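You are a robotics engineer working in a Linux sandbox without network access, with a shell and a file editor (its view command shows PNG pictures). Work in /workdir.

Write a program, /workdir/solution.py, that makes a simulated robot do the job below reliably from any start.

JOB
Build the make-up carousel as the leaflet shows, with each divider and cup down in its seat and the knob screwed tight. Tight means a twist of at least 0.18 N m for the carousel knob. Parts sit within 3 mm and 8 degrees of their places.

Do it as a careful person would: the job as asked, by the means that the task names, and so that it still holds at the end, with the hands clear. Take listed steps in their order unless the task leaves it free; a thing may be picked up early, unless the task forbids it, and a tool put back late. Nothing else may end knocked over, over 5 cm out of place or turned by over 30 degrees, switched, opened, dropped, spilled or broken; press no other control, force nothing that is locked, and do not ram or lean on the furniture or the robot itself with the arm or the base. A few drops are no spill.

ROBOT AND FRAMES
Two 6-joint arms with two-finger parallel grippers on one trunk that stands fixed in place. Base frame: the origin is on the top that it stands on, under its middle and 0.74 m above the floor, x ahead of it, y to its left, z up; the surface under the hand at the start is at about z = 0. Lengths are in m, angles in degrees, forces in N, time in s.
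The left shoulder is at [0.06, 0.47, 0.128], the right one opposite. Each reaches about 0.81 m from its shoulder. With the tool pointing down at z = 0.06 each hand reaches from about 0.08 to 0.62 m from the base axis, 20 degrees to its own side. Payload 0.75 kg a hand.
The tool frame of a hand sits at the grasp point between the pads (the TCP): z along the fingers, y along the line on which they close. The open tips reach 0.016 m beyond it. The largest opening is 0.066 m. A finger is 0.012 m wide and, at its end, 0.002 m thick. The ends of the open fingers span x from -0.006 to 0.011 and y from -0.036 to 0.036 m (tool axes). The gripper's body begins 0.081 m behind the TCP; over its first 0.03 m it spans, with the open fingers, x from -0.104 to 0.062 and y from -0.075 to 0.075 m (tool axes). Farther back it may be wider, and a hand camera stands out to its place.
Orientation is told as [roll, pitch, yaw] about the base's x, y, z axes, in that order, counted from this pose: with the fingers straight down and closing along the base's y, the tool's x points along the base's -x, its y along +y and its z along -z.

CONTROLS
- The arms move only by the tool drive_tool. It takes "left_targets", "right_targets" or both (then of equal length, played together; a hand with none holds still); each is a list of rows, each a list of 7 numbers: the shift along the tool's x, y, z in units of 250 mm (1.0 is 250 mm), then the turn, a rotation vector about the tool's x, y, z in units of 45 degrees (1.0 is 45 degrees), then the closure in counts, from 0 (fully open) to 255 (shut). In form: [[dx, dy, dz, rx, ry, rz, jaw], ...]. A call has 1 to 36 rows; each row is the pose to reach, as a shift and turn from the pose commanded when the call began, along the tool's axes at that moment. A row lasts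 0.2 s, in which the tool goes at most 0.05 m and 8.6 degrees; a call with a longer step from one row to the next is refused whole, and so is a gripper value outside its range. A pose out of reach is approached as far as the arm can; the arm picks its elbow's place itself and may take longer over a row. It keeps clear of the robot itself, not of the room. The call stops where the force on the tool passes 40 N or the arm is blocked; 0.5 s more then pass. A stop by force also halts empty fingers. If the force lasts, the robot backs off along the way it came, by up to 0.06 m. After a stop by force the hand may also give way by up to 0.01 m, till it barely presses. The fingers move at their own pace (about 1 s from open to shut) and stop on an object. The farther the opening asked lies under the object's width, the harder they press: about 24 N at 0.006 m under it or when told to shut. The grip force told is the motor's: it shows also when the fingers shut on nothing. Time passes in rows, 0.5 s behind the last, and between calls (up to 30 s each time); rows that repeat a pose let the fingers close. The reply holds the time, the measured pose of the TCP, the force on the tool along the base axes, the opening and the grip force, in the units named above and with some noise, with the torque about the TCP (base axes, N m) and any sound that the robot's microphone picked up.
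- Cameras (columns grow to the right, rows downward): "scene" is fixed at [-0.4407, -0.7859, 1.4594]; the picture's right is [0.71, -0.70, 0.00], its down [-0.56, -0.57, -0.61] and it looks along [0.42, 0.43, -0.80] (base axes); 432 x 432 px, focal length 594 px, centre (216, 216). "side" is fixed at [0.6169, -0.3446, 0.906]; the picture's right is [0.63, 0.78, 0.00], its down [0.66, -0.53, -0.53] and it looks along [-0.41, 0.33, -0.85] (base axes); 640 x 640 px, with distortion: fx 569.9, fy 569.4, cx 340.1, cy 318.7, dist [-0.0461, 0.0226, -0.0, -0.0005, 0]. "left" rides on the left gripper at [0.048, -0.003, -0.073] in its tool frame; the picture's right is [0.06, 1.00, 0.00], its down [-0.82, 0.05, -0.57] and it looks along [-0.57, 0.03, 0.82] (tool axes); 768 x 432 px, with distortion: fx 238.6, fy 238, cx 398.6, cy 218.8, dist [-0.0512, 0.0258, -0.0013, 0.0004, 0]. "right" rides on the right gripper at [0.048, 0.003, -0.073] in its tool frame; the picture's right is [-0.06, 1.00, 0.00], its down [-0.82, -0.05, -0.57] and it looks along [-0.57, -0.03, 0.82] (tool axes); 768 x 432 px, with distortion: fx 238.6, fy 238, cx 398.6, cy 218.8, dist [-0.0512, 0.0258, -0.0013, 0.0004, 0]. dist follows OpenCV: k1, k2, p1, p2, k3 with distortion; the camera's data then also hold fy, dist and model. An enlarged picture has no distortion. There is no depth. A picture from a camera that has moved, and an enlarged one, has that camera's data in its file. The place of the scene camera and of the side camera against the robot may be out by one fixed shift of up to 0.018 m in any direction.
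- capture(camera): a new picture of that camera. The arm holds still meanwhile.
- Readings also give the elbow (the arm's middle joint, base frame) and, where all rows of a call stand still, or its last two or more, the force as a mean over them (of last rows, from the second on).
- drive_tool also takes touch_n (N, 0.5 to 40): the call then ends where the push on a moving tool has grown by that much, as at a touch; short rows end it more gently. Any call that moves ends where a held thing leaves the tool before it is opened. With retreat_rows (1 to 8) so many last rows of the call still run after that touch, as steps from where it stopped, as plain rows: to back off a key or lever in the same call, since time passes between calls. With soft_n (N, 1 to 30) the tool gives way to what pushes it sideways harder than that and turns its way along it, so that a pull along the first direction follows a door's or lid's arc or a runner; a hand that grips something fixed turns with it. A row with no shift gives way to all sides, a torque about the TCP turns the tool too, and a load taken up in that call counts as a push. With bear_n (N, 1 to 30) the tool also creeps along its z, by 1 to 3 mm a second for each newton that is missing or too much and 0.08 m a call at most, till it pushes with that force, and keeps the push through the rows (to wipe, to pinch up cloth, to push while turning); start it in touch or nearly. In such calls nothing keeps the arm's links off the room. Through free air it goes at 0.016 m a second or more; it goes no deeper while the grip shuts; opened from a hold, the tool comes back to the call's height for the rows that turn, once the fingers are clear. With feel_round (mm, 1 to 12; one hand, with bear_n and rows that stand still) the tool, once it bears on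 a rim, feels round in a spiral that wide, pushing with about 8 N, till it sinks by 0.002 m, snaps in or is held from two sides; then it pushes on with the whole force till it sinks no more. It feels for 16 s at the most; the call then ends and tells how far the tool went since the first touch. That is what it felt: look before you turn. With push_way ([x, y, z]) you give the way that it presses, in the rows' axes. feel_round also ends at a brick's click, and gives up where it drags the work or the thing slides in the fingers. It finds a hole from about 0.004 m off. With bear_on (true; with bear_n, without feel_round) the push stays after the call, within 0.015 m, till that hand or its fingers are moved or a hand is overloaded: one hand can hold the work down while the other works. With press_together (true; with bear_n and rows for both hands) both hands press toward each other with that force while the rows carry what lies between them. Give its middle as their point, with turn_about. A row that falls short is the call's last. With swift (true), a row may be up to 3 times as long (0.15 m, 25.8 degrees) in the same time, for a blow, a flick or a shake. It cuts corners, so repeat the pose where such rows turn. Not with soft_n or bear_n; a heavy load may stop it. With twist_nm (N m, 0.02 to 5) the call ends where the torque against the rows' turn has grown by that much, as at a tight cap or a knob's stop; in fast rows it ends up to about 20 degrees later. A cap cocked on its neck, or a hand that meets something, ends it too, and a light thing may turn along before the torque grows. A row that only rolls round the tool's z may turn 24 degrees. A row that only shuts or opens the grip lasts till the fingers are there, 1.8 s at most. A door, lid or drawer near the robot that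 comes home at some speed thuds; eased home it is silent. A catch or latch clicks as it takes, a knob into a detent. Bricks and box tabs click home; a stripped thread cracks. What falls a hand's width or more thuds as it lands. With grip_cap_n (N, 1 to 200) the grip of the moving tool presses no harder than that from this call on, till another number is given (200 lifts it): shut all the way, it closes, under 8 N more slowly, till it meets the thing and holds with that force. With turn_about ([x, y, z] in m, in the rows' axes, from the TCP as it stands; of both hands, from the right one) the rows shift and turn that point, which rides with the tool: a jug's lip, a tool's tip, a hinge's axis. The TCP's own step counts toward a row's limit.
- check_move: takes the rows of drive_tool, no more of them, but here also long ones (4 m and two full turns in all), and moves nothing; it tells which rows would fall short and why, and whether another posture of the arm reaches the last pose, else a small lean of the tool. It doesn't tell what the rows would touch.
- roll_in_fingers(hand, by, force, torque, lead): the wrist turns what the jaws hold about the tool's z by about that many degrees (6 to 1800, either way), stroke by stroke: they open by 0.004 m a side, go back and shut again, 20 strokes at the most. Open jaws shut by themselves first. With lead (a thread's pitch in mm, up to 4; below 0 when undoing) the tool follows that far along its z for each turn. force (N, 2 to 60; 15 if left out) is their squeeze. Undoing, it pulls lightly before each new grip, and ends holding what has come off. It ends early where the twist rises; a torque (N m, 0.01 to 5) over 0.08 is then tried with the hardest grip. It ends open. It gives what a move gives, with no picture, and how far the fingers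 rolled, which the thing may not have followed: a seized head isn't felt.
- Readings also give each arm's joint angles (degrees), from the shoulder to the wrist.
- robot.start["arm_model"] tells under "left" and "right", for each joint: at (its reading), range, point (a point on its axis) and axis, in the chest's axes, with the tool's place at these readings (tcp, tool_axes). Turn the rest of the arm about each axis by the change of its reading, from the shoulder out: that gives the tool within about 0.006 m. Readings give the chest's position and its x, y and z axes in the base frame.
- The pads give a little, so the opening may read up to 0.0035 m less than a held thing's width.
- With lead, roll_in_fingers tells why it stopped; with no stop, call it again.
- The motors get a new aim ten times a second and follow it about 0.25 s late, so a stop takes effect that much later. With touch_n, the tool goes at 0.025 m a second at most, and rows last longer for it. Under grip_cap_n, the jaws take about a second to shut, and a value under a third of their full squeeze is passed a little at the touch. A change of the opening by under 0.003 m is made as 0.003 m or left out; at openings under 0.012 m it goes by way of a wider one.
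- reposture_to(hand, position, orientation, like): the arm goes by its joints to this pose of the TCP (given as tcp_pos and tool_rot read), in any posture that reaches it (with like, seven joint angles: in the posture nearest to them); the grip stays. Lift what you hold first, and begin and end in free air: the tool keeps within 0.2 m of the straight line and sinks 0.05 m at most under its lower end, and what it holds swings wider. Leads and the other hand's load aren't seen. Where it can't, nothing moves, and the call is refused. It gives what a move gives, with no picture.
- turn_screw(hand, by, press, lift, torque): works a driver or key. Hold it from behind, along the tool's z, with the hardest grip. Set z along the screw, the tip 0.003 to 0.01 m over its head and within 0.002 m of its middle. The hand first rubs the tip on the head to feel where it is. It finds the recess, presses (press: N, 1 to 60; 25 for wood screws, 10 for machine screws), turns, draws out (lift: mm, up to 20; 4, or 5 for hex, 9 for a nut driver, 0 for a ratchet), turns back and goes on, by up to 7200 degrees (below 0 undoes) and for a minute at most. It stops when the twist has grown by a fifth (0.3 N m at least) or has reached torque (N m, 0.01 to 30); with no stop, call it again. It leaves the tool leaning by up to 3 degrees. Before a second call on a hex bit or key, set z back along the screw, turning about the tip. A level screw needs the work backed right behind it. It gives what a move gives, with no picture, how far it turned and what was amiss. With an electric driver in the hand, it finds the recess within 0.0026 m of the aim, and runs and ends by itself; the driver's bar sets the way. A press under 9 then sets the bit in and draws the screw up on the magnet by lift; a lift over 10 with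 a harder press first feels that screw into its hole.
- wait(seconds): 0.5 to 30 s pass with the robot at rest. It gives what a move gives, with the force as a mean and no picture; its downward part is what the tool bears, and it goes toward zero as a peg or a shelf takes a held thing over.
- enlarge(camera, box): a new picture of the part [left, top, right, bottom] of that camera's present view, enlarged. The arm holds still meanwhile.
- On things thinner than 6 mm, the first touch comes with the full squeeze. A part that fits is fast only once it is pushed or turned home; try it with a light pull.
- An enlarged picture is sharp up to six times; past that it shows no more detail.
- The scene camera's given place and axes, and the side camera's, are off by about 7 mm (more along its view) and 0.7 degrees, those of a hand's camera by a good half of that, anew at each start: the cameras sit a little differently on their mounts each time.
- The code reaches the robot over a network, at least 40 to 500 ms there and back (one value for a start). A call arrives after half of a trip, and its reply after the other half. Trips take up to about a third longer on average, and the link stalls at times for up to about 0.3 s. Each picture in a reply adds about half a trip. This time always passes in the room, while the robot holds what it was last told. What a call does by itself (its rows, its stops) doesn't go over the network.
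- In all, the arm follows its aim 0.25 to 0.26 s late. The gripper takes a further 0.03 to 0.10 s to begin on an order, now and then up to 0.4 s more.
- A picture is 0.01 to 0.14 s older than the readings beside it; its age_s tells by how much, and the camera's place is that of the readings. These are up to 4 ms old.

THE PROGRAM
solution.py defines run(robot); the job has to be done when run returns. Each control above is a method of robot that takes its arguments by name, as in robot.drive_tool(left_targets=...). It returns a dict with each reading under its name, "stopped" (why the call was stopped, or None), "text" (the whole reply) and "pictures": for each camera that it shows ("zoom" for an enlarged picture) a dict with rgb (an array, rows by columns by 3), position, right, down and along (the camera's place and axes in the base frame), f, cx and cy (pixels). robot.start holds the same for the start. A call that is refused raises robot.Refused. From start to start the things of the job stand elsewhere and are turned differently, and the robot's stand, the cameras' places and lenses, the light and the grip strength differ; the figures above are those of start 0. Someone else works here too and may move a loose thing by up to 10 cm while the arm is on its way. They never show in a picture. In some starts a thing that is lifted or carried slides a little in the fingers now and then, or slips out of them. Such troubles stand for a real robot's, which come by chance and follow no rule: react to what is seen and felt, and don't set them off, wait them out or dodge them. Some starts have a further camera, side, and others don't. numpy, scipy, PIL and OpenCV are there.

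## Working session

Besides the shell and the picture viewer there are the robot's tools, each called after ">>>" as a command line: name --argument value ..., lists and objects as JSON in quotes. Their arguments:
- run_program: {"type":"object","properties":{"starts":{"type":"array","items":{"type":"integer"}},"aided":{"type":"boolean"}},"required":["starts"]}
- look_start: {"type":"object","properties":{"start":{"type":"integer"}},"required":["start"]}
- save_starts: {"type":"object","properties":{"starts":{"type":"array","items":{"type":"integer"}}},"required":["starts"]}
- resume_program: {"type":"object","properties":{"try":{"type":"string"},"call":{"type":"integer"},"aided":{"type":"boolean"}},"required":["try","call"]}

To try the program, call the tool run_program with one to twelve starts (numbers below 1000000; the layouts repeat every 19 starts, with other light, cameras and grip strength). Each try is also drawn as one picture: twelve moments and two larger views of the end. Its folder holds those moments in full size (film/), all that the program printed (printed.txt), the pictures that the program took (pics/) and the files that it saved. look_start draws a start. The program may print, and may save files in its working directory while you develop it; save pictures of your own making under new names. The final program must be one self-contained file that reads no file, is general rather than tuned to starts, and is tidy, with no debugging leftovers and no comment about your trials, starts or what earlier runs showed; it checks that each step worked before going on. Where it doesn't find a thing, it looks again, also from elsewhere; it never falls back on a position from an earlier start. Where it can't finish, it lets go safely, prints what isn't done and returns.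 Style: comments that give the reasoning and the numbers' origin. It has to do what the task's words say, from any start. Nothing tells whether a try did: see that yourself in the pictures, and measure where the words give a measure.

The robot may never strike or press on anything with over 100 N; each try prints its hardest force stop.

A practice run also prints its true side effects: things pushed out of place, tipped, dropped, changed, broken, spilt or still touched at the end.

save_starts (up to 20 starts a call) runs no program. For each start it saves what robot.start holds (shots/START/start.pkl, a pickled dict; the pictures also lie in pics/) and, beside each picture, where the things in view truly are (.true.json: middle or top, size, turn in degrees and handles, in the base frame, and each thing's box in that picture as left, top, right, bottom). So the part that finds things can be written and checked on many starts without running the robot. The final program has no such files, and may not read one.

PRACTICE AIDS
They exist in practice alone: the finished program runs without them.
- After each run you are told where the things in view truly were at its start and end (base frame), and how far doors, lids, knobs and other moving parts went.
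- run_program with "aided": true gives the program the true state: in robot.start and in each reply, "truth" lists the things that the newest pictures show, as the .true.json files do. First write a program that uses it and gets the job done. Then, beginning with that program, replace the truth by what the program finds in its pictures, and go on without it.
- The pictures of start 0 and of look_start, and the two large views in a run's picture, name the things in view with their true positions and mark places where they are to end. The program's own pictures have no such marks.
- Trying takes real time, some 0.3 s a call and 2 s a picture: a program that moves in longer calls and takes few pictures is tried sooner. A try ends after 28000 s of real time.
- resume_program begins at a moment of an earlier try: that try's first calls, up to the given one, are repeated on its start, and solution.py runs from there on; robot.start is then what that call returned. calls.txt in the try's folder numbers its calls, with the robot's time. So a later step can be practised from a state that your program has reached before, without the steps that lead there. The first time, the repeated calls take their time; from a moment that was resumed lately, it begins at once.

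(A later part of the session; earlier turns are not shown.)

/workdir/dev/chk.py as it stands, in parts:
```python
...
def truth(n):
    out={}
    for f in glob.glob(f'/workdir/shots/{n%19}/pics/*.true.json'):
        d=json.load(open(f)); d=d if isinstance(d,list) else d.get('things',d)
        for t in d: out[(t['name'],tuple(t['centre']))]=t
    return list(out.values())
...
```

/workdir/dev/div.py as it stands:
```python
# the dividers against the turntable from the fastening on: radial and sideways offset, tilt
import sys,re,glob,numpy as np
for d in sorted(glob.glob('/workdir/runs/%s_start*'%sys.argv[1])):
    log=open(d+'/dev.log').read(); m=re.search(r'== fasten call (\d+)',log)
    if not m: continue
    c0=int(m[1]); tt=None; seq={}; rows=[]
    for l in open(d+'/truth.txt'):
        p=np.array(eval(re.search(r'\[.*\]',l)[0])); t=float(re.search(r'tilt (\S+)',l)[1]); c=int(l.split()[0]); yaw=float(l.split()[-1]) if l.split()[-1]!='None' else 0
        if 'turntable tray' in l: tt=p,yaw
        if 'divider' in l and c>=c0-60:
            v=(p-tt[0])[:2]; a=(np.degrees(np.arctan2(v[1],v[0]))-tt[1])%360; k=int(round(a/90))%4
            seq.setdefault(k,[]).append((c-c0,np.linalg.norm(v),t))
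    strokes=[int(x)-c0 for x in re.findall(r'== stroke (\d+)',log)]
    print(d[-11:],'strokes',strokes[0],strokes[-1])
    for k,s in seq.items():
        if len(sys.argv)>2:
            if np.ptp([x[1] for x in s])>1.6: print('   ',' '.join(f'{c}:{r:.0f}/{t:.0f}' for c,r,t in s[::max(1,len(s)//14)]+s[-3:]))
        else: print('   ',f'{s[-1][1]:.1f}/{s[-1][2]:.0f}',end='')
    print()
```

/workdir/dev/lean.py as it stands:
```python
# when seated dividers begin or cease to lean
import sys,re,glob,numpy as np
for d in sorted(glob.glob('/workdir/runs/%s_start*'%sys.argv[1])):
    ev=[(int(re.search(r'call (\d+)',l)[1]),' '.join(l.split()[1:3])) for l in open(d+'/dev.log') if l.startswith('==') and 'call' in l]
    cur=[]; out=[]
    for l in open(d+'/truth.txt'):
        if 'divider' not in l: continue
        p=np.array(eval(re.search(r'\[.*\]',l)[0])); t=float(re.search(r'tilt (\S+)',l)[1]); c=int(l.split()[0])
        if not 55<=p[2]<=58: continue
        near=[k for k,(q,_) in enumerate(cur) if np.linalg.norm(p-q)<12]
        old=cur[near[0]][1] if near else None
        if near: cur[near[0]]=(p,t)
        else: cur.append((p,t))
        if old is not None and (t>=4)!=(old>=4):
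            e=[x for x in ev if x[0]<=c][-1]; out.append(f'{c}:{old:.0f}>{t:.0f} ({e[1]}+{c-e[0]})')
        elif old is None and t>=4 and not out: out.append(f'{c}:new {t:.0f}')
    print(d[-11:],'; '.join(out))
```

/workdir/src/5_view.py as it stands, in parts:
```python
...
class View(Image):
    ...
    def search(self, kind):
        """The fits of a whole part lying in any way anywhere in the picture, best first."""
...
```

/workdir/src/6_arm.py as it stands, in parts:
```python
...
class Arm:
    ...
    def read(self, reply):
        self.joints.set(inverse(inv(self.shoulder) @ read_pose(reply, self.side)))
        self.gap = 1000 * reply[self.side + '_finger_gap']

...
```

```bash
cd /workdir && for n in 043 044 047; do python3 dev/lean.py $n; done; python3 dev/div.py 047 | paste - -; python3 dev/div.py 044 | paste - -;  python3 dev/div.py 043 | paste - -; grep divider runs/047_start98/truth.txt | tail -4; cat dev/tail.py
```

```text
043_start62 
043_start72 
043_start73 1361:0>5 (fasten call+147)
043_start74 
043_start75 
043_start76 
043_start77 470:2>4 (mount divider+68); 493:2>5 (spin turntable+20); 560:5>0 (mount divider+61); 594:0>6 (spin turntable+22); 594:6>0 (spin turntable+22); 1284:6>0 (fasten call+20)
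043_start78 661:1>5 (mount divider+70)
043_start79 513:1>4 (mount divider+71); 538:4>0 (spin turntable+22); 637:6>0 (spin turntable+20); 723:7>0 (mount divider+65)
043_start80 
043_start81 
043_start82 
044_start83 1476:2>7 (fasten call+144)
044_start84 
044_start85 
044_start86 552:1>6 (spin turntable+23); 651:6>0 (spin turntable+26)
044_start87 
044_start88 
044_start89 1309:3>6 (fasten call+74); 1310:0>5 (fasten call+75); 1310:6>0 (fasten call+75); 1319:0>6 (fasten call+84); 1319:0>6 (fasten call+84); 1349:6>0 (fasten call+114); 1359:0>6 (fasten call+124)
044_start90 578:3>4 (spin turntable+20); 579:1>4 (spin turntable+21); 645:4>0 (mount divider+60); 678:1>6 (spin turntable+21); 678:6>0 (spin turntable+21)
044_start91 
044_start92 
044_start93 
044_start94 
47_start100 507:2>8 (mount divider+60); 536:6>0 (spin turntable+20); 628:6>1 (spin turntable+21)
47_start101 562:1>4 (mount divider+71); 585:4>0 (spin turntable+20); 1534:3>6 (fasten call+138)
47_start102 1424:1>6 (fasten call+153)
47_start103 
47_start104 1205:3>4 (mount cup+69)
47_start105 
47_start106 554:3>4 (mount divider+62); 559:4>0 (mount divider+67)
047_start95 
047_start96 
047_start97 
047_start98 1212:new 7; 1213:1>5 (spin dish+23)
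047_start99 
47_start100 strokes 49 161	    49.1/0    50.0/6    49.1/0    50.1/0
47_start101 strokes 54 150	    50.0/0    49.2/6    50.0/0    50.0/0
47_start102 strokes 53 153	    48.0/1    49.1/0    50.0/6    48.1/0
47_start103 strokes 46 135	    48.8/0    49.0/0    50.3/0    50.0/3
47_start104 strokes 53 161	    50.0/6    49.6/0    48.7/0    49.5/0
47_start105 strokes 49 123	    51.0/0    51.0/0    49.0/0    49.0/0
47_start106 strokes 51 136	    49.8/0    49.8/0    51.1/0    49.2/3
047_start95 strokes 49 134	    49.2/0    49.2/0    49.2/0    50.2/0
047_start96 strokes 54 152	    49.6/0    50.3/0    50.0/0    48.4/0
047_start97 strokes 53 133	    50.0/0    48.0/0    50.0/0    50.0/0
047_start98 strokes 56 143	    51.9/0    50.2/6    47.8/1    48.5/6
047_start99 strokes 50 127	    50.0/0    51.0/0    51.0/0    50.0/0
044_start83 strokes 63 153	    50.0/6    50.0/0    50.0/0    51.0/0
044_start84 strokes 50 127	    48.1/1    51.3/1    49.6/0    48.1/1
044_start85 strokes 54 139	    50.1/0    49.1/0    49.2/0    49.1/0
044_start86 strokes 47 129	    50.0/0    50.0/0    50.0/0    50.0/6
044_start87 strokes 52 131	    48.1/0    50.0/0    49.0/0    50.0/0
044_start88 strokes 53 148	    50.5/0    50.2/1    50.2/1    49.4/0
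044_start89 strokes 47 124	    48.0/0    49.0/7    50.0/6    50.2/6
044_start90 strokes 52 168	    50.2/0    49.6/6    48.3/0    49.3/1
044_start91 strokes 45 123	    51.0/1    49.2/3    49.0/1    50.0/1
044_start92 strokes 56 153	    50.0/0    49.0/0    50.0/0    50.0/0
044_start93 strokes 50 139	    49.2/0    49.2/0    50.1/0    50.0/0
044_start94 strokes 48 159	    49.1/0    50.1/0    48.1/0    50.0/0
043_start62 strokes 63 154	    48.0/0    49.0/0    50.0/0    48.0/0
043_start72 strokes 49 132	    49.0/0    49.0/0    49.0/0    48.0/0
043_start73 strokes 49 140	    49.2/5    49.5/0    49.4/0    49.5/0
043_start74 strokes 47 142	    50.2/0    48.3/0    49.3/0    49.5/0
043_start75 strokes 51 152	    50.0/0    48.8/0    47.8/0    47.8/0
043_start76 strokes 55 134	    48.1/0    50.1/0    49.0/0    49.1/0
043_start77 strokes 56 136	    47.8/0    47.2/2    49.0/0    47.2/0
043_start78 strokes 51 124	    48.4/0    47.1/0    50.0/6    50.3/0
043_start79 strokes 53 153	    48.0/0    48.0/0    50.0/0    50.0/0
043_start80 strokes 57 143	    48.2/0    49.0/0    49.1/0    49.1/0
043_start81 strokes 61 160	    49.0/0    49.0/0    48.0/0    50.0/0
043_start82 strokes 47 148	    50.0/0    49.0/0    50.0/0    48.1/0
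1430 carousel divider [276, -4, 59] tilt 1 yaw 110.0
1431 carousel divider [214, 23, 57] tilt 6 yaw 20.0
1431 carousel divider [275, -4, 59] tilt 1 yaw 109.0
1433 carousel divider [242, 90, 57] tilt 0 yaw 110.0

# ======================= development only =======================
import pickle as _pk, os as _os, time as _time, sys as _sys
np.set_printoptions(precision=2, suppress=True, linewidth=200)
_S = dict(n=0, view=None, notes=[], t0=_time.process_time())
def _log(*a):
    with open('dev.log', 'a') as f: print(*a, file=f)
def _flush():
    v = _S['view']
    if v is None: return
    im = v.raw[:, :, ::-1].copy()
    for shape, T, col, txt, S in _S['notes']:
        if len(S):
            U = v.project(apply(T, S[:, 0]))
            for u in U: cv2.circle(im, tuple(np.round(np.clip(u, -999, 1999) * 16).astype(int)), 12, col, -1, cv2.LINE_AA, 4)
            cv2.putText(im, txt, tuple(np.clip(U.min(0), 12, 700).astype(int).tolist()), 0, 0.45, col, 1, cv2.LINE_AA)
    cv2.putText(im, f"{_S['n']} {v.arm.side}", (3, 425), 0, 0.6, (255, 255, 255), 2)
    _os.makedirs('v', exist_ok=True); cv2.imwrite(f"v/{_S['n']:03d}.jpg", im, [1, 88]); _S['view'] = None
def _wrap(cls, name):
    def deco(f):
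        orig = getattr(cls, name); setattr(cls, name, lambda *a, **k: f(orig, *a, **k))
    return deco
@_wrap(View, '__init__')
def _(o, self, arm, picture):
    _flush(); o(self, arm, picture); self.raw = picture['rgb']; _S.update(n=_S['n'] + 1, view=self, notes=[]); _S['scene'] = arm.scene
    if 'calls' in _S: _snap(f"{_S['n']:03d}")
    _log(f"-- view {_S['n']} {arm.side} f={self.f:.0f} call {_S.get('calls')} cpu {_time.process_time() - _S['t0']:.0f}")
@_wrap(View, 'match')
def _(o, self, part, expected, cov):
    score, T = o(self, part, expected, cov)
    if score is not None:
        S = self.visible(part.shape, T, part)
        _S['notes'].append((part.shape, T, (0, 255, 0) if score >= GOOD_FIT else (0, 0, 255), f'{part.kind} {score:.2f}', S))
        _log(f'   match {part.kind} {score:.2f} n={len(S)} d', to_vector(inv(expected) @ T) / spread(1, 1, 1, 1), 'sd', np.sqrt(np.diag(cov)) / spread(1, 1, 1, 1))
    return score, T
@_wrap(View, 'search')
def _(o, self, kind):
    r = o(self, kind); shape = SHAPES[kind]; done = []
    for k, (sc, T) in enumerate(r):
        W = self.camera.place() @ T; m = apply(W, shape.middle)
        if sc < (0.5 if k else 0.4) or any(norm(m - d) < 12 for d in done): continue
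        done.append(m)
        _S['notes'].append((shape, T, (255, 255, 0) if sc >= GOOD_FIT + .05 else (255, 0, 255), f'{kind}? {sc:.2f}', self.visible(shape, T)))
        _log(f'   search {kind} {sc:.2f}', m.round(), f'lean {lean(W) / DEG:.0f} cov {self.coverage(shape, T):.2f} col {self.colour_share(shape, T):.2f}')
    return r
@_wrap(Part, 'lose')
def _(o, self):
    if self.is_known(): _log('   LOSE', self.kind, self.middle().round())
    o(self)
@_wrap(Scene, 'update')
def _(o, self, camera, part, *a, **k):
    r = o(self, camera, part, *a, **k)
    if not r: _log('   SURPRISE', part.kind)
    return r
import io as _io, zlib as _zl
def _dumps(obj):
    class P(_pk.Pickler):
        def persistent_id(s, o):
            if isinstance(o, Shape): return ('shape', next(k for k, v in SHAPES.items() if v is o))
            if o is _S.get('robot'): return ('robot', 0)
            if isinstance(o, type) and globals().get(o.__name__) is o and o.__module__ == Shape.__module__: return ('class', o.__name__)
            if isinstance(o, np.ndarray) and o.ndim == 3 and o.dtype == np.uint8: return ('none', 0)
    b = _io.BytesIO(); P(b).dump(obj); return _zl.compress(b.getvalue(), 1)
def _loads(data, robot=None):
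    class U(_pk.Unpickler):
        def persistent_load(s, p): return {'shape': lambda: SHAPES[p[1]], 'robot': lambda: robot, 'class': lambda: globals()[p[1]], 'none': lambda: None}[p[0]]()
    return U(_io.BytesIO(_zl.decompress(data))).load()
def _snap(name):
    _os.makedirs('s', exist_ok=True); open(f's/{name}.pkl', 'wb').write(_dumps((_S['calls'], _S['bench'])))
@_wrap(Bench, '__init__')
def _(o, self, robot):
    _S['bench'] = self; _S['robot'] = robot; o(self, robot)
def _things(r):
    t = r.get('truth') or []
    if isinstance(t, dict): t = t.get('things') or [x for v in t.values() for x in (v.get('things', []) if isinstance(v, dict) else v if isinstance(v, list) else [])]
    if 'truth' in r and 'shown' not in _S: _S['shown'] = 1; _log('TRUTH', str(r['truth'])[:300])
    return [x for x in t if isinstance(x, dict) and 'centre' in x]
class _Rec:
    def __init__(s, robot): s.r = robot; s.start = robot.start; s.Refused = robot.Refused; s.f = open('rec.txt', 'w'); s.t = open('truth.txt', 'w'); _S['calls'] = 0
    def __getattr__(s, name):
        def call(**k):
            r = getattr(s.r, name)(**k); _S['calls'] += 1; _S['last'] = r
            if name != 'enlarge': print(repr((_S['calls'], name, {x: v for x, v in k.items() if 'targets' not in x}, {x: v for x, v in r.items() if x not in ('pictures', 'text', 'truth') and 'chest' not in x and 'elbow' not in x})), file=s.f, flush=True)
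            for t in _things(r):
                key = (t['name'], tuple(t['centre']), t.get('tilt'), t.get('yaw'))
                if key not in _S.setdefault('seen', set()):
                    _S['seen'].add(key); print(_S['calls'], t['name'], (1000 * np.array(t['centre'])).round().astype(int).tolist(), 'tilt', t.get('tilt'), 'yaw', t.get('yaw'), file=s.t, flush=True)
            if r.get('stopped'): _log('   STOPPED', _S['calls'], r['stopped'])
            odd = [x for x in r if x not in s.start and x not in ('stopped', 'text', 'pictures', 'truth') and 'mean' not in x and 'joints allow' not in x and 'cy of its own' not in x and 'so far' not in x]
            if odd: _log('   NOTE', _S['calls'], {x: r[x] for x in odd})
            return r
        return call
def _state():
    sc = _S.get('scene')
    if not sc: return
    for a in sc.arms: _log(a.side, 'off', a.joints.offsets / DEG, 'mount', to_vector(inv(a.mount) @ a.camera.T) / spread(1, 1, 1, 1), 'sd', np.sqrt(np.diag(sc.covariance)[a.camera.slots])[:3], 'base', to_vector(inv(a.shoulder) @ a.base.T) / spread(1, 1, 1, 1))
    for p in sc.parts: _log('PART', p.kind, *(() if not p.is_known() else (p.middle(), f'lean {lean(p.place()) / DEG:.1f} yaw {bearing(p.place()[:, 0]) / DEG:.0f}')))
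def _resume(robot):
    """The snapshot, among those embedded as _SNAPS, whose arms stand as robot.start says."""
    import base64
    options = [_loads(base64.b64decode(d), robot) for d in _SNAPS]
    calls, job = min(options, key=lambda o: sum(norm(a.q - inverse(inv(a.shoulder) @ read_pose(robot.start, a.side))) for a in o[1].scene.arms))
    _S.update(calls=calls, bench=job, robot=robot, scene=job.scene)
    for a in job.scene.arms: a.read(robot.start)
    return job
_run = run
def run(robot):
    import traceback
    open('dev.log', 'w').close()
    try: _run(_Rec(robot))
    except Exception: _log(traceback.format_exc())
    finally: _flush(); _state(); _log(f"cpu {_time.process_time() - _S['t0']:.0f}")
def _rel():
    c = _S.get('ins')
    if not c: return ''
    part, seat, like = c
    return f"miss {to_vector(inv(seat.place()) @ part.place() @ inv(like)) / spread(1, 1, 1, 1)}" if part.T is not None else ''
@_wrap(Arm, 'follow')
def _(o, self, path, *a, **k):
    try: return o(self, path, *a, **k)
    finally:
        e = self.tool.place()[:3, 3] - self.pose_at(path[-1])[:3, 3]
        _log(f"   move {_S['calls']} {self.side} n={len(path)} at {self.tool.place()[:3, 3].round(1)} err {e} F {self.reply[self.side + '_force']} gap {self.gap:.1f}", _rel() if self.held else '')
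@_wrap(Arm, 'open_to')
def _(o, self, gap):
    o(self, gap); _log(f"   jaw {_S['calls']} {self.side} {gap:.1f} -> {self.gap:.1f} grip {self.reply[self.side + '_gripper_force']}")
@_wrap(Fitter, 'insert')
def _(o, self, arm, part, seat, like):
    _S['ins'] = part, seat, like; _log('== insert', part.kind, 'in hand', to_vector(part.T @ _S['hold']) / spread(1, 1, 1, 1)); return o(self, arm, part, seat, like)
@_wrap(Fitter, 'check')
def _(o, self, *a):
    r = o(self, *a); _log('   CHECK', _rel()); return r
@_wrap(Fitter, 'fetch')
def _(o, self, arm, part, hold, *a):
    _S['ins'] = None; _S['hold'] = hold; T = part.place() @ hold
    _log('== fetch', part.kind, arm.side, part.middle().round(), f'tilt {180 - lean(hold) / DEG:.0f} q', (arm.solve(T) / DEG).round()); return o(self, arm, part, hold, *a)
@_wrap(Fitter, 'mount')
def _(o, self, kind, *a):
    _snap(f"m{_S['calls']}"); _log('== mount', kind, 'call', _S['calls']); return o(self, kind, *a)
@_wrap(Fitter, 'spin')
def _(o, self, h, a):
    _S['ins'] = None; _snap(f"m{_S['calls']}"); _log('== spin', h.kind, round(a / DEG), 'call', _S['calls']); return o(self, h, a)
@_wrap(Job, 'build')
def _(o, self):
    o(self); _snap(f"m{_S['calls']}"); _log('== built call', _S['calls'])
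@_wrap(Job, 'stroke')
def _(o, self, arm, *a):
    r = o(self, arm, *a); _log('== stroke', _S['calls'], r, a[-1], f'q {(arm.q / DEG).round()}', self.knob.seat.miss(self.knob)[0]); return r
@_wrap(Job, 'fasten')
def _(o, self):
    _S['ins'] = None; _snap(f"m{_S['calls']}"); _log('== fasten call', _S['calls']); return o(self)
@_wrap(Trouble, '__init__')
def _(o, self, *a): _log('!! TROUBLE', *a); o(self, *a)
@_wrap(Arm, 'drive')
def _(o, self, aims, **k):
    q0 = self.q; qa = [inverse(inv(self.shoulder) @ T) for T in [self.command] + aims]; r = o(self, aims, **k)
    with open('arm.txt', 'a') as f:
        print(repr((_S['calls'], self.side, self.reply['time'], self.held and self.held.kind, (q0 / DEG).round(3).tolist(), (np.array(qa) / DEG).round(3).tolist(), (self.q / DEG).round(3).tolist(), self.reply[self.side + '_force'], self.reply[self.side + '_moment'])), file=f)
    return r
@_wrap(Fitter, 'set_down')
def _(o, self, arm):
    _S['ins'] = None; _log('== set down call', _S['calls']); return o(self, arm)
```

```bash
cd /workdir && sed -n 985,1100p solution.py; sed -n 1975,2012p solution.py
```

```text
    def __init__(self, scene, robot, side):
        self.scene, self.robot, self.side = scene, robot, side
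        self.shoulder = pose(SHOULDER[side])
        self.command = read_pose(robot.start, side)
        self.lens = robot.start['pictures'][side]
        self.mount = pose(CAMERA_MOUNT[side], (inv(self.command) @ camera_pose(self.lens))[:3, :3])
        self.skews = []  # how far the camera's place in each picture was from that by the readings
        # The errors to learn: the base's seat, the joints' zeros and the camera's mount, sized by
        # the robot's description, and a small rest that changes with the posture.
        self.base = Frame(scene, None, self.shoulder, spread(4, 1.5, 0.4, 0.1))
        self.joints = Joints(scene, self.base, np.array([1.3, 0.6, 0.6, 3.5, 1.2, 4]) * DEG)
        self.tool = Frame(scene, self.joints, IDENTITY, spread(0.25, 0.25, 0.08, 0.08))
        self.camera = Frame(scene, self.tool, self.mount, spread(3.5, 3.5, 0.45, 0.45))
        self.jaw, self.held = 0, None
        self.failures = []  # tool poses at which something went wrong
        self.refusals = 0   # how often the held part has refused to go in
        self.reply = robot.start
        self.read(robot.start)
        self.last_seen = self.q
        self.forget_aim()
        scene.arms.append(self)

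    @property
    def q(self):
        return self.joints.q

    def read(self, reply):
        self.joints.set(inverse(inv(self.shoulder) @ read_pose(reply, self.side)))
        self.gap = 1000 * reply[self.side + '_finger_gap']

    def pose_at(self, q):
        return self.base.T @ forward(q + self.joints.offsets) @ self.tool.T

    def solve(self, T):
        return inverse(inv(self.base.T) @ T @ inv(self.tool.T)) - self.joints.offsets

    def heading(self, point):
        """The direction from the shoulder to a point."""
        return bearing(point - self.shoulder[:3, 3])

    def drive(self, aims, **options):
        """Sends tool poses, as the motors count them, as rows. True if they all ran."""
        for first in range(0, len(aims), 36):
            chunk = aims[first:first + 36]
            rows = [(to_vector(inv(self.command) @ T) / np.repeat([250, 45 * DEG], 3)).tolist()
                    + [self.jaw] for T in chunk]
            try:
                self.reply = self.robot.drive_tool(**{self.side + '_targets': rows}, **options)
            except self.robot.Refused as refusal:
                self.forget_aim()
                raise Trouble(f'a move was refused: {refusal}')
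            self.command = chunk[-1]
            for arm in self.scene.arms:
                arm.read(self.reply)
            if self.reply['stopped'] or any('out of reach' in key for key in self.reply):
                self.command = read_pose(self.reply, self.side)
                self.forget_aim()
                return False
        return True

    def forget_aim(self):
        self.wanted, self.lead, self.bias = self.q, np.zeros(6), np.zeros(6)

    def follow(self, path, gain=0.5, **options):
        """Goes through joint positions, leading each joint by its friction and its past error.

        False if it ends early at the twist that the options ask for.
        """
        if not self.touches():
            self.bias = np.clip(self.bias + gain * (self.wanted - self.q), -2 * DEG, 2 * DEG)
        aims = []
        for q in path:
            far, wide = distance_between(forward(self.wanted), forward(q))
            count = int(max(far / ROW_SHIFT, max(wide, *abs(q - self.wanted)) / ROW_TURN))
            # The lead swings over gradually: a joint that hardly has to move must not be jerked.
            self.lead = np.clip(self.lead + 4 * (q - self.wanted), -FRICTION, FRICTION)
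            aims += [self.shoulder @ forward(between + self.lead + self.bias)
                     for between in np.linspace(self.wanted, q, count + 2)[1:]]
            self.wanted = q
        # After a long way the arm needs two more rows to come to rest.
        through = self.drive(aims + aims[-1:] * 2 * (len(aims) > 1), **options)
        if self.held and not self.grips(self.held):
            raise Trouble(f'the {self.held.kind} has slipped out')
        if not through and 'torque' not in str(self.reply['stopped']):
            raise Trouble(f'the {self.side} arm: {self.reply["stopped"] or "out of reach"}')
        return through

    def grips(self, part):
        return self.gap > 0.4 * GRIPS[part.kind][0]

    def tip(self, T):
        """Where the load's underside, or else the TCP, is with the tool at T."""
        return (T @ self.held.T if self.held else T)[:3, 3]

    def error(self):
        return self.tip(self.tool.place()) - self.tip(self.aim())

    def touches(self):
        return self.reply[self.side + '_force'][2] > TOUCH

    def aim(self):
        """The tool pose that the arm was last sent to."""
        return self.pose_at(self.wanted)

    def line(self, T, start=None, step=15):
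        """Joint positions on the straight way to the tool pose T, as far as the joints go."""
        start = self.aim() if start is None else start
        way = to_vector(inv(start) @ T)
        count = 1 + int(max(norm(way[:3]) / step, norm(way[3:]) / (3 * DEG)))
        path = [self.solve(start @ from_vector(way * k / count)) for k in range(count + 1)]
        return list(np.clip(np.unwrap(path, axis=0)[1:], -JOINT_END, JOINT_END))

    def go(self, T):
        self.follow(self.line(T))

    def let_go(self):
        """Opens the empty hands and draws them back along their fingers."""
        for arm in sorted(self.scene.arms, key=lambda arm: -arm.tool.place()[2, 3]):
            if arm.held is None and arm.tool.place()[2, 3] < 220:
                arm.open_to(min(OPEN, max(arm.gap + SPARE * (arm.jaw == 255), 16)))
                with contextlib.suppress(Trouble):  # part of the way will do
                    arm.go(arm.aim() @ shift(z=-BACK))

    def get_clear(self):
        """Gets both hands out of the work after trouble, and notes where it arose."""
        for arm in self.scene.arms:
            arm.failures.append(arm.aim())
            if arm.held and not arm.grips(arm.held):
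                arm.held.lose()
                arm.held = None
        self.let_go()
        for arm in self.scene.arms:
            if arm.held:
                self.park(self.other(arm))
                rise = POST_TOP + 15 - arm.held.place()[2, 3]
                arm.go(arm.pose_at(arm.raised(arm.wanted, arm.aim()[2, 3] + rise)))

    def persist(self, step, *arguments):
        """Tries a step till it returns True."""
        trouble = None
        for _ in range(10):
            try:
                if trouble:
                    self.get_clear()
                    if self.foot.is_known():
                        self.find_carousel()
                trouble = None
                if step(*arguments):
                    self.left.failures, self.right.failures = [], []
                    return
            except Trouble as error:
                trouble = error
        raise trouble or Trouble('no grip will do')
```

```bash
cd /workdir && cat dev/rbias.py; python3 dev/rbias.py 047 | tail -55; grep -n "divider" -A0 runs/047_start98/dev.log | grep PART; awk '/== insert divider/{c++} c==2' runs/047_start98/dev.log | grep -v match | head -70 | cut -c1-200
```

```text
# believed against true radius of a divider just after its release, and true radius later on
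import sys,re,glob,numpy as np
rows=[]
for d in sorted(sum((glob.glob('/workdir/runs/%s_start*'%r) for r in sys.argv[1:]),[])):
    T=[(int(l.split()[0]),l.split()[1:3],np.array(eval(re.search(r'\[.*\]',l)[0])),float(re.search(r'tilt (\S+)',l)[1])) for l in open(d+'/truth.txt')]
    L=open(d+'/dev.log').read().split('\n'); ins=False; rel=False; call=0
    for l in L:
        m=re.match(r'-- view \d+ \w+ f=\d+ call (\d+)',l)
        if m: call=int(m[1])
        if l.startswith('== insert'): ins='divider' in l; rel=False
        if ins and l.startswith('   jaw') and ' 16.0' in l: rel=True
        if rel and 'CHECK' in l:
            b=[float(x) for x in re.findall(r'-?[\d.]+',l)]
            c=[t for t in T if t[0]<=call and t[1][0]=='turntable' and t[1][1]=='tray'][-1][2]
            v=[t for t in T if t[0]<=call and t[1][1]=='divider' and 55<=t[2][2]<=59]
            if v: rows.append((b[0],np.hypot(*(v[-1][2]-c)[:2])-49.5))
            rel=ins=False
r=np.array(rows); r=r[abs(r[:,1])<4]; print(len(r),'believed',r[:,0].mean(),r[:,0].std(),'true',r[:,1].mean(),r[:,1].std(),'diff sd',(r[:,0]-r[:,1]).std())
48 believed -0.09624999999999999 0.5636844012092819 true 0.065853093085523 0.933831081083541 diff sd 0.7892313322147091
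2420:PART divider [274.55  -8.36  56.44] lean 2.8 yaw 109
2421:PART divider [213.37  22.21  55.82] lean 0.7 yaw 20
2422:PART divider [306.92  54.7   55.95] lean 0.5 yaw 19
2423:PART divider [242.3   85.29  56.18] lean 1.0 yaw 110
== insert divider in hand [ 0.3  -0.01 -1.57  0.3   1.94 -0.05]
   move 435 left n=65 at [261.3  89.3 131.6] err [ 0.75 -0.62 -0.02] F [1.2, -0.6, 3.0] gap 2.7 miss [ 0.76 -0.92 46.99 -0.15  0.17 -0.59]
   move 436 right n=25 at [181.4 -88.4 276.7] err [-1.57  2.19 -1.86] F [-0.3, -4.4, -2.4] gap 65.6 
-- view 103 left f=273 call 437 cpu 111
-- view 104 right f=543 call 438 cpu 111
   CHECK miss [ 0.61 -1.35 44.75 -0.29  0.26 -0.53]
   move 439 left n=1 at [260.6  90.1 128.7] err [ 0.58 -0.53  1.07] F [1.0, -2.2, 3.7] gap 2.7 miss [ 0.84 -0.65 43.08 -0.05  0.17 -0.35]
   move 440 left n=1 at [261.1  90.6 125.1] err [ 1.03 -0.06  1.51] F [0.9, -1.5, 2.5] gap 2.7 miss [ 1.43 -1.18 39.52 -0.14  0.09 -0.04]
   move 441 left n=1 at [261.2  91.  120.7] err [1.17 0.41 1.14] F [0.4, -0.8, 2.7] gap 2.7 miss [ 2.   -1.28 35.14 -0.14  0.    0.23]
-- view 105 left f=264 call 442 cpu 112
-- view 106 right f=546 call 443 cpu 112
   CHECK miss [ 1.64 -1.2  34.99 -0.18  0.09  0.12]
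   move 444 left n=1 at [260.5  90.7 120.1] err [ 0.27 -0.19  0.31] F [0.7, 0.1, 3.2] gap 2.7 miss [ 1.26 -0.18 34.32  0.11  0.07  0.13]
   move 445 left n=1 at [260.2  90.7 116.4] err [-0.01 -0.21 -0.18] F [1.0, -0.7, 3.6] gap 2.7 miss [ 1.21  0.11 30.63  0.12  0.08  0.1 ]
   move 446 left n=1 at [260.2  91.3 113.6] err [0.05 0.38 0.25] F [1.1, -0.4, 3.3] gap 2.7 miss [ 1.89  0.08 27.85  0.13 -0.01  0.28]
   move 447 left n=1 at [260.5  91.6 109.6] err [ 0.29  0.66 -0.63] F [0.3, -0.5, 3.0] gap 2.7 miss [ 2.28 -0.19 23.77  0.06 -0.1   0.2 ]
   move 448 left n=1 at [261.1  90.4 106.4] err [ 0.89 -0.59 -0.62] F [0.2, -0.7, 2.6] gap 2.7 miss [ 0.97 -0.99 20.58 -0.04  0.01  0.31]
   move 449 left n=1 at [260.1  91.3 104.1] err [-0.11  0.33  0.3 ] F [1.3, -1.0, 2.8] gap 2.7 miss [ 2.02  0.05 18.29 -0.1  -0.2  -0.17]
-- view 107 left f=243 call 450 cpu 112
-- view 108 right f=548 call 451 cpu 113
   CHECK miss [ 1.91  0.04 18.39 -0.18 -0.02 -0.09]
   move 452 left n=1 at [259.9  91.5 103.6] err [-0.17  0.43 -0.26] F [0.8, -0.8, 1.9] gap 2.7 miss [ 2.13  0.14 17.73 -0.06 -0.21 -0.08]
   move 453 left n=1 at [259.   89.2 101.8] err [-1.58  0.47 -2.05] F [-4.0, 6.3, -0.8] gap 2.7 miss [ 0.08  1.05 15.92  0.13 -0.49 -0.15]
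   move 454 left n=1 at [259.7  87.8 101.4] err [-2.03 -0.21 -2.46] F [-4.9, 4.5, -1.2] gap 2.7 miss [-1.27  0.36 15.51  0.22 -0.49 -0.19]
   move 455 left n=1 at [260.5  88.2 101.4] err [-1.92 -0.13 -2.46] F [-3.6, 5.2, -0.9] gap 2.7 miss [-0.81 -0.49 15.51  0.13 -0.5  -0.25]
   move 456 left n=1 at [260.8  87.5 101.5] err [-1.62 -0.9  -0.81] F [-1.3, 1.4, 2.2] gap 2.7 miss [-1.7  -0.7  15.69  0.22 -0.3  -0.3 ]
   move 457 left n=1 at [260.6  87.6 100.1] err [-1.82 -1.44 -2.31] F [1.5, -2.3, 1.3] gap 2.7 miss [-1.5  -0.35 14.19  0.33 -0.39 -0.44]
   move 458 left n=1 at [260.8  88.1 100.1] err [-1.69 -1.6  -2.3 ] F [0.1, -1.4, -0.1] gap 2.7 miss [-0.87 -0.44 14.19  0.42 -0.49 -0.38]
   move 459 left n=1 at [261.   88.5  99.1] err [-1.42 -1.27 -1.8 ] F [-2.2, 3.9, -0.4] gap 2.7 miss [-0.25 -0.71 13.2   0.34 -0.69 -0.44]
   move 460 left n=1 at [261.1  88.5  98.7] err [-1.27 -1.34 -0.72] F [-2.4, 2.4, 1.8] gap 2.7 miss [-0.13 -0.72 12.8   0.44 -0.79 -0.47]
   move 461 left n=1 at [261.2  88.4  98.6] err [-1.13 -1.54  0.66] F [0.2, -0.4, 1.2] gap 2.7 miss [-0.34 -0.9  12.7   0.34 -0.69 -0.44]
   move 462 left n=1 at [261.4  88.6  97.6] err [-0.89 -1.44  1.14] F [0.7, -0.6, 2.6] gap 2.7 miss [-0.14 -1.15 11.71  0.26 -0.69 -0.51]
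   move 463 left n=1 at [260.7  88.8  97.2] err [-0.82 -1.29 -0.14] F [-0.4, 0.3, -0.7] gap 2.7 miss [ 0.22 -0.3  11.32  0.44 -0.88 -0.28]
   move 464 left n=1 at [259.7  88.4  95.4] err [-1.71 -1.85 -0.49] F [-1.3, 2.5, 1.8] gap 2.7 miss [-0.33  0.92  9.5   0.73 -0.87 -0.5 ]
   move 465 left n=1 at [260.1  89.1  93.7] err [-1.34 -1.22 -0.69] F [-0.6, 1.5, 2.1] gap 2.7 miss [ 0.71  0.77  7.81  0.84 -1.16 -0.54]
-- view 109 left f=246 call 466 cpu 113
-- view 110 right f=551 call 467 cpu 113
   CHECK miss [ 1.04  0.57  8.23  0.71 -1.16 -1.01]
   move 468 left n=1 at [260.5  90.2  87.3] err [ 0.74  1.01 -2.35] F [4.7, -6.4, -1.0] gap 2.7 miss [ 1.82 -0.44  1.61  0.23 -0.74  0.01]
   move 469 left n=1 at [259.7  89.3  86.9] err [-0.11 -0.19 -1.46] F [3.7, -6.3, 0.0] gap 2.7 miss [ 0.2   0.23  1.2   0.13 -0.14 -0.09]
   move 470 left n=1 at [259.8  90.   86.3] err [-0.04  0.26 -0.72] F [3.3, -4.2, -1.1] gap 2.7 miss [ 0.88  0.35  0.6   0.3  -0.12  0.33]
   move 471 left n=1 at [259.8  90.5  84.5] err [ 0.    0.59 -1.18] F [2.4, -3.3, 0.8] gap 2.7 miss [ 1.46  0.24 -1.18  0.22 -0.12  0.35]
   move 472 left n=1 at [260.1  90.1  84.2] err [ 0.22 -0.1  -0.16] F [2.4, -2.8, 1.7] gap 2.7 miss [ 0.75 -0.34 -1.48 -0.13  0.16 -0.21]
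   move 473 left n=1 at [259.9  90.   84.3] err [ 0.07 -0.44  1.25] F [1.1, -2.0, 1.3] gap 2.7 miss [ 0.55 -0.04 -1.4   0.05  0.27 -0.19]
   move 474 left n=1 at [260.2  90.2  84. ] err [ 0.28 -0.5   2.31] F [1.4, -1.5, 3.3] gap 2.7 miss [ 0.84 -0.29 -1.68  0.03  0.18  0.21]
   move 475 left n=1 at [260.1  90.1  84. ] err [-0.07 -0.11  0.02] F [-1.1, 2.2, -0.2] gap 2.7 miss [ 0.83 -0.34 -1.67 -0.06  0.08  0.36]
-- view 111 left f=251 call 476 cpu 113
-- view 112 right f=549 call 477 cpu 114
   CHECK miss [ 0.45 -0.42 -0.6  -0.07 -0.57 -0.02]
   jaw 478 left 16.0 -> 15.8 grip 0.1
   move 479 left n=4 at [260.8 107.6 123.7] err [-0.4   0.37 -1.81] F [0.4, -0.8, -5.9] gap 15.8 
-- view 113 left f=297 call 480 cpu 114
-- view 114 right f=549 call 481 cpu 115
   CHECK miss [-0.71 -0.21 -0.29  2.59 -0.6  -0.18]
== spin turntable -90 call 481
   move 482 right n=25 at [ 299.1 -340.9  260.2] err [-0.88 -2.54  0.16] F [4.5, 3.0, 2.2] gap 65.6 
   jaw 483 left 24.0 -> 23.8 grip 0.1
   move 484 left n=18 at [257.4  44.5 195. ] err [ 0.29 -1.25 -0.7 ] F [-0.7, 1.1, 1.5] gap 23.8 
-- view 115 left f=465 call 485 cpu 115
   move 486 left n=1 at [257.3  44.  188.6] err [ 0.29 -0.29  0.3 ] F [0.6, -1.8, 3.2] gap 23.8 
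   move 487 left n=1 at [257.1  42.9 181.6] err [ 0.09 -0.04  0.9 ] F [-0.1, -0.7, 3.7] gap 23.8 
   move 488 left n=1 at [257.7  41.7 172.6] err [ 0.74  0.12 -0.52] F [-1.6, 1.1, 1.9] gap 23.8 
-- view 116 left f=401 call 489 cpu 115
   move 490 left n=1 at [256.9  41.4 169.9] err [-0.04  0.33 -0.52] F [1.6, -1.2, 3.2] gap 23.8 
   move 491 left n=1 at [257.   40.6 169.4] err [ 0.08 -0.    1.69] F [0.3, -1.5, 1.9] gap 23.8 
   move 492 left n=1 at [256.9  40.2 165.7] err [0.08 0.09 0.7 ] F [0.3, -0.4, 2.8] gap 23.8 
   move 493 left n=1 at [257.1  39.6 163. ] err [ 0.27 -0.03  0.69] F [0.8, -0.2, 2.8] gap 23.8 
   move 494 left n=1 at [257.2  39.9 159.8] err [0.37 0.76 0.2 ] F [0.7, -0.3, 3.1] gap 23.8 
   move 495 left n=1 at [257.1  39.2 156.8] err [ 0.37  0.55 -0.1 ] F [0.5, -0.8, 3.2] gap 23.8 
   move 496 left n=1 at [256.6  38.3 154. ] err [-0.12  0.13 -0.2 ] F [1.7, -0.7, 3.2] gap 23.8 
```

```bash
cd /workdir && cat > dev/leanoff.py <<'E'
# sideways and radial offset of seated dividers against their tilt, averaged over the rounding
import sys,re,glob,numpy as np
rows=[]
for d in sorted(sum((glob.glob('/workdir/runs/%s_start*'%r) for r in sys.argv[1:]),[])):
    try: L=open(d+'/truth.txt').read().split('\n')
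    except FileNotFoundError: continue
    tt=None; T=[]
    for l in L:
        if not l: continue
        p=np.array(eval(re.search(r'\[.*\]',l)[0])); t=re.search(r'tilt (\S+)',l)[1]; y=l.split()[-1]
        T.append((int(l.split()[0]),l,p,float(t) if t!='None' else 0,float(y) if y!='None' else 0))
    for c,l,p,t,y in T:
        if 'divider' in l and p[2]==57:
            tt=[x for x in T if 'turntable tray' in x[1] and x[0]==c]
            if not tt or tt[0][3]>0: continue
            v=(p-tt[0][2])[:2]; an=(np.degrees(np.arctan2(v[1],v[0]))-tt[0][4]+45)%90-45; r=np.hypot(*v)
            if abs(r-49.5)<4: rows.append((t,r*np.cos(np.radians(an))-49.5,r*np.sin(np.radians(an))))
r=np.array(rows)
for t in range(9):
    k=r[r[:,0]==t]
    if len(k): print(t,len(k),'radial %.2f sd %.2f'%(k[:,1].mean(),k[:,1].std()),'|side| %.2f sd %.2f'%(abs(k[:,2]).mean(),abs(k[:,2]).std()), 'max radial %.1f'%abs(k[:,1]).max())
E
python3 dev/leanoff.py 03? 04?; ls shots | head -3; cat shots/0/pics/*scene.true.json 2>/dev/null | head -c 1500; find shots -name '*.true.json' | head -3
```

```text
0 2587 radial -0.68 sd 1.20 |side| 0.46 sd 1.13 max radial 8.2
1 169 radial -0.83 sd 1.20 |side| 0.46 sd 0.36 max radial 2.9
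2 8 radial -0.22 sd 1.54 |side| 0.80 sd 0.26 max radial 2.3
3 25 radial -0.90 sd 1.21 |side| 1.44 sd 0.48 max radial 2.7
4 48 radial -1.65 sd 0.84 |side| 1.63 sd 0.43 max radial 3.0
5 27 radial -1.32 sd 0.62 |side| 2.08 sd 0.58 max radial 2.4
6 597 radial -1.40 sd 0.98 |side| 2.53 sd 0.50 max radial 3.0
7 26 radial -1.39 sd 1.16 |side| 2.29 sd 0.45 max radial 3.0
0
1
10
{"time_s": 0.0, "things": [{"name": "carousel foot", "centre": [0.33, 0.024, 0.026], "size": [0.136, 0.136, 0.051], "yaw": -95.0, "tilt": 0, "foot_top_z": [0.0, 0.051], "box": [181, 197, 225, 233]}, {"name": "glide ring", "centre": [0.259, 0.141, 0.011], "size": [0.042, 0.042, 0.009], "yaw": -18.0, "tilt": 0, "foot_top_z": [0.006, 0.015], "box": [154, 199, 168, 212]}, {"name": "turntable tray", "centre": [0.391, 0.27, 0.079], "size": [0.17, 0.17, 0.146], "yaw": -87.0, "tilt": 0, "foot_top_z": [0.006, 0.152], "box": [138, 134, 190, 181]}, {"name": "carousel divider", "centre": [0.231, 0.373, 0.035], "size": [0.063, 0.004, 0.058], "yaw": 3.0, "tilt": 0, "foot_top_z": [0.006, 0.064], "box": [97, 154, 114, 176]}, {"name": "carousel divider", "centre": [0.233, 0.324, 0.035], "size": [0.063, 0.004, 0.058], "yaw": 3.0, "tilt": 0, "foot_top_z": [0.006, 0.064], "box": [107, 162, 125, 184]}, {"name": "carousel divider", "centre": [0.235, 0.274, 0.035], "size": [0.063, 0.004, 0.058], "yaw": 3.0, "tilt": 0, "foot_top_z": [0.006, 0.064], "box": [118, 170, 135, 193]}, {"name": "carousel divider", "centre": [0.238, 0.224, 0.035], "size": [0.063, 0.004, 0.058], "yaw": 3.0, "tilt": 0, "foot_top_z": [0.006, 0.064], "box": [129, 178, 146, 201]}, {"name": "carousel sleeve", "centre": [0.275, -0.087, 0.023], "size": [0.022, 0.022, 0.034], "yaw": -70.0, "tilt": 0, "foot_top_z": [0.006, 0.04], "box": [211, 236, 221, 250]}, {"name":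 "cup tray", "centre": [0.408, -0.257, 0.016], "size": [0.148, 0.148shots/3/pics/000_side.true.json
shots/3/pics/000_scene.true.json
shots/3/pics/000_right.true.json
```

```bash
cd /workdir && cp -r src src_bak_048 && cp solution.py solution_048.py.txt && ls dev; cat dev/undo.py; cat dev/ed.py; for f in dev/res*.sh dev/res*.py dev/snap*; do [ -f $f ] && { echo "--- $f"; head -c 1500 $f; }; done; ls runs/047_start100/s | grep m | sort -t m -k2 -n | tail -4; tail -3 runs/047_start100/calls.txt; grep "== built" runs/047_start*/dev.log runs/044_start{83,86,89,90}/dev.log
```

```text
V.pkl
V2.pkl
V3.pkl
V4.pkl
__pycache__
base0.py
c.sh
chk.py
div.py
ed.py
fit0.py
geo.py
inject.py
j.py
kin0.py
lat.py
lean.py
leanoff.py
mk.py
moved.py
off.py
rbias.py
s.sh
seg.sh
sheet.py
shp.py
steady_map.py
sum.sh
sv.py
t1.py
t10.py
t11.py
t2.py
t20.py
t21.py
t22.py
t23.py
t24.py
t25.py
t26.py
t27.py
t28.py
t29.py
t3.py
t30.py
t31.py
t32.py
t33.py
t34.py
t4.py
t40.py
t41.py
t42.py
t5.py
t6.py
t7.py
t8.py
t9.py
tail.py
trunk.py
undo.py
wide.py
x.py
x_body.py
x_knob.py
x_servo.py
x_survey.py
x_trunk.py

@_wrap(Job, 'stroke')
def _(o, self, arm, start, angle, step, twist):
    def yaws():
        t = {x['name']: x for x in _things(self.robot.enlarge(camera=arm.side, box=[96, 0, 700, 340]))}
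        k, d = t.get('carousel knob'), t.get('ring dish')
        return (k['yaw'] - d['yaw']) % 360 if k and d else None
    r = o(self, arm, start, angle, step, twist)
    _log('== UNDO forward', twist, r, round(arm.q[5] / DEG), yaws())
    if r and twist > 0.15:
        for tw in 0.2, 0.22, 0.24, 0.26, 0.28, 0.3:
            s = o(self, arm, 0, -32 * DEG, -DEG, tw)
            _log('== UNDO back', tw, s, round(arm.q[5] / DEG), yaws())
            if not s: break
        for tw in 0.28, 0.28, 0.32, 0.36, 0.4, 0.5, 0.8, 0.8:
            s = o(self, arm, 0, 32 * DEG, DEG, tw)
            _log('== UNDO over', tw, s, round(arm.q[5] / DEG), yaws())
    return r
def edit(p,*pairs):
    p='/workdir/'+p; s=open(p).read()
    for a,b in pairs:
        if isinstance(a,tuple):
            i=s.index(a[0]); j=s.index(a[1],i) if a[1] else len(s); s=s[:i]+b+s[j:]
        else:
            assert a in s,(p,a); s=s.replace(a,b)
    open(p,'w').write(s)
m1126.pkl
m1196.pkl
m1254.pkl
m1431.pkl
1432 2510.4 s drive_tool
1433 2518.3 s drive_tool
1434 2524.2 s drive_tool
runs/047_start100/dev.log:== built call 1431
runs/047_start101/dev.log:== built call 1557
runs/047_start102/dev.log:== built call 1441
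runs/047_start103/dev.log:== built call 1356
runs/047_start104/dev.log:== built call 1522
runs/047_start105/dev.log:== built call 1401
runs/047_start106/dev.log:== built call 1362
runs/047_start95/dev.log:== built call 1343
runs/047_start96/dev.log:== built call 1367
runs/047_start97/dev.log:== built call 1312
runs/047_start98/dev.log:== built call 1435
runs/047_start99/dev.log:== built call 1444
runs/044_start83/dev.log:== built call 1496
runs/044_start86/dev.log:== built call 1419
runs/044_start89/dev.log:== built call 1367
runs/044_start90/dev.log:== built call 1541
```

```bash
cd /workdir && cat dev/mk.py dev/off.py dev/sv.py; head -c 900 dev/x.py; echo; grep -n "_resume" dev/*.py | cut -c1-150; cat dev/steady_map.py
```

```text
# mk.py OUT.py BODY.py RUN/START:CALL ... : an extra dev file with embedded snapshots
import sys,base64
s=open(sys.argv[2]).read()+'\n_SNAPS = [\n'
for a in sys.argv[3:]:
    r,c=a.split(':'); s+=repr(base64.b64encode(open(f'/workdir/runs/{r.replace("/","_start")}/s/m{c}.pkl','rb').read()).decode())+',\n'
open(sys.argv[1],'w').write(s+']\n')
# offline access to the views of a run:  bench, view = load('012/5', 21)
import sys,json,cv2,numpy as np
sys.dont_write_bytecode=True; sys.path.insert(0,'/workdir'); import solution as S
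from solution import *
S._log=lambda *a:None; S._flush=lambda:None
def load(run,n):
    import re
    d=f'/workdir/runs/{run.replace("/","_start")}'
    calls,bench=S._loads(open(f'{d}/s/{n:03d}.pkl','rb').read())
    side=re.search(rf'-- view {n} (\w+)',open(d+'/dev.log').read())[1]
    import glob; f=sorted(glob.glob(d+'/pics/*_zoom.png'),key=lambda f:int(f.split('/')[-1].split('_')[0]))[n-1-open(d+'/dev.log').read().count('-- view ')]
    pic=json.load(open(f[:-3]+'json')); pic['rgb']=cv2.imread(f)[:,:,::-1].copy()
    return bench,View(getattr(bench,side),pic)
# sv.py COLS W run:n run:n ... : sheet of overlays
import sys,cv2,glob
sys.path.insert(0,'/workdir/dev'); from sheet import sheet
ims=[]
for a in sys.argv[3:]:
    r,ns=a.split(':')
    for n in ns.split(','): ims.append(cv2.imread(f'/workdir/runs/{r.replace("/","_start")}/v/{int(n):03d}.jpg'))
sheet(ims,int(sys.argv[1]),int(sys.argv[2]))
def _run(robot):
    job = Job(robot); arm = job.right
    job.park(job.left)
    for name, P, d, tilt in ('a', (535, -85, 50), 190, 40), ('b', (535, -50, 50), 190, 40), ('c', (565, 130, 110), 190, 40):
        if name == 'c': job.park(arm); arm = job.left
        P = np.array(P, float)
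        T = arm.viewpoint(P, d, -arm.heading(P), tilt * DEG)
        if T is None: print('none', name); continue
        arm.travel(T)
        arm.look(P + 120 * np.r_[np.eye(3), -np.eye(3)])
        arm.look(P + 50 * np.r_[np.eye(3), -np.eye(3)])

dev/tail.py:98:def _resume(robot):
dev/x_knob.py:2:    job = _resume(robot); job.dish, job.knob = job.kit['dish'][0], job.kit['knob'][0]
import sys; sys.path.insert(0,'/workdir'); sys.dont_write_bytecode=True
import solution as S, numpy as np
from solution import *
calls,job=S._loads(open('/workdir/runs/041_start62/s/m1367.pkl','rb').read())
self=job
for arm in job.scene.arms: arm.joints.offsets*=0; arm.base.T=arm.shoulder.copy(); arm.joints.set(arm.q)
T0=job.turntable.T.copy()
for xy in (322,80),(335,76),(376,-27),(307,-32),(226,46),(258,36),(230,-30),(330,5),(380,60),(280,120),(200,0):
    job.foot.T[:2,3]=xy; row=[]
    far=job.other(job.nearer(job.foot.middle()))
    for a in range(-45,45,6):
        job.turntable.T=T0; T=job.turntable.place()
        now=(far.heading(T[:3,3])-bearing(T[:,0]))%(90*DEG)-45*DEG
        job.turntable.T=T0@turn('z',now-a*DEG)
        sweep = [apply(self.knob.place() @ like @ grip_pose('knob', 0), body.corners + offset)
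                 for like in symmetries(self.knob.shape) for body, offset in hand_bodies(OPEN)]
        holds = [T @ shift(-SLOT - 20, 0, FLOOR + 29) @ turn('y', -tilt * DEG) @ FINGERS_DOWN
                 @ shift(z=-TIP)
                 for T in symmetries(self.turntable.shape) for tilt in range(40, 80, 10)]
        points = np.vstack([far.obstacles(other_hand=False)] + sweep)
        e=[self.ease(far,[T,T@shift(z=-BACK)],points,24) for T in self.turntable.place()@holds]
        row.append(max(e))
    print(xy,far.side[0],' '.join('%4.1f'%x for x in row))
print(' '*11,' '.join('%4d'%x for x in range(-45,45,6)))
```

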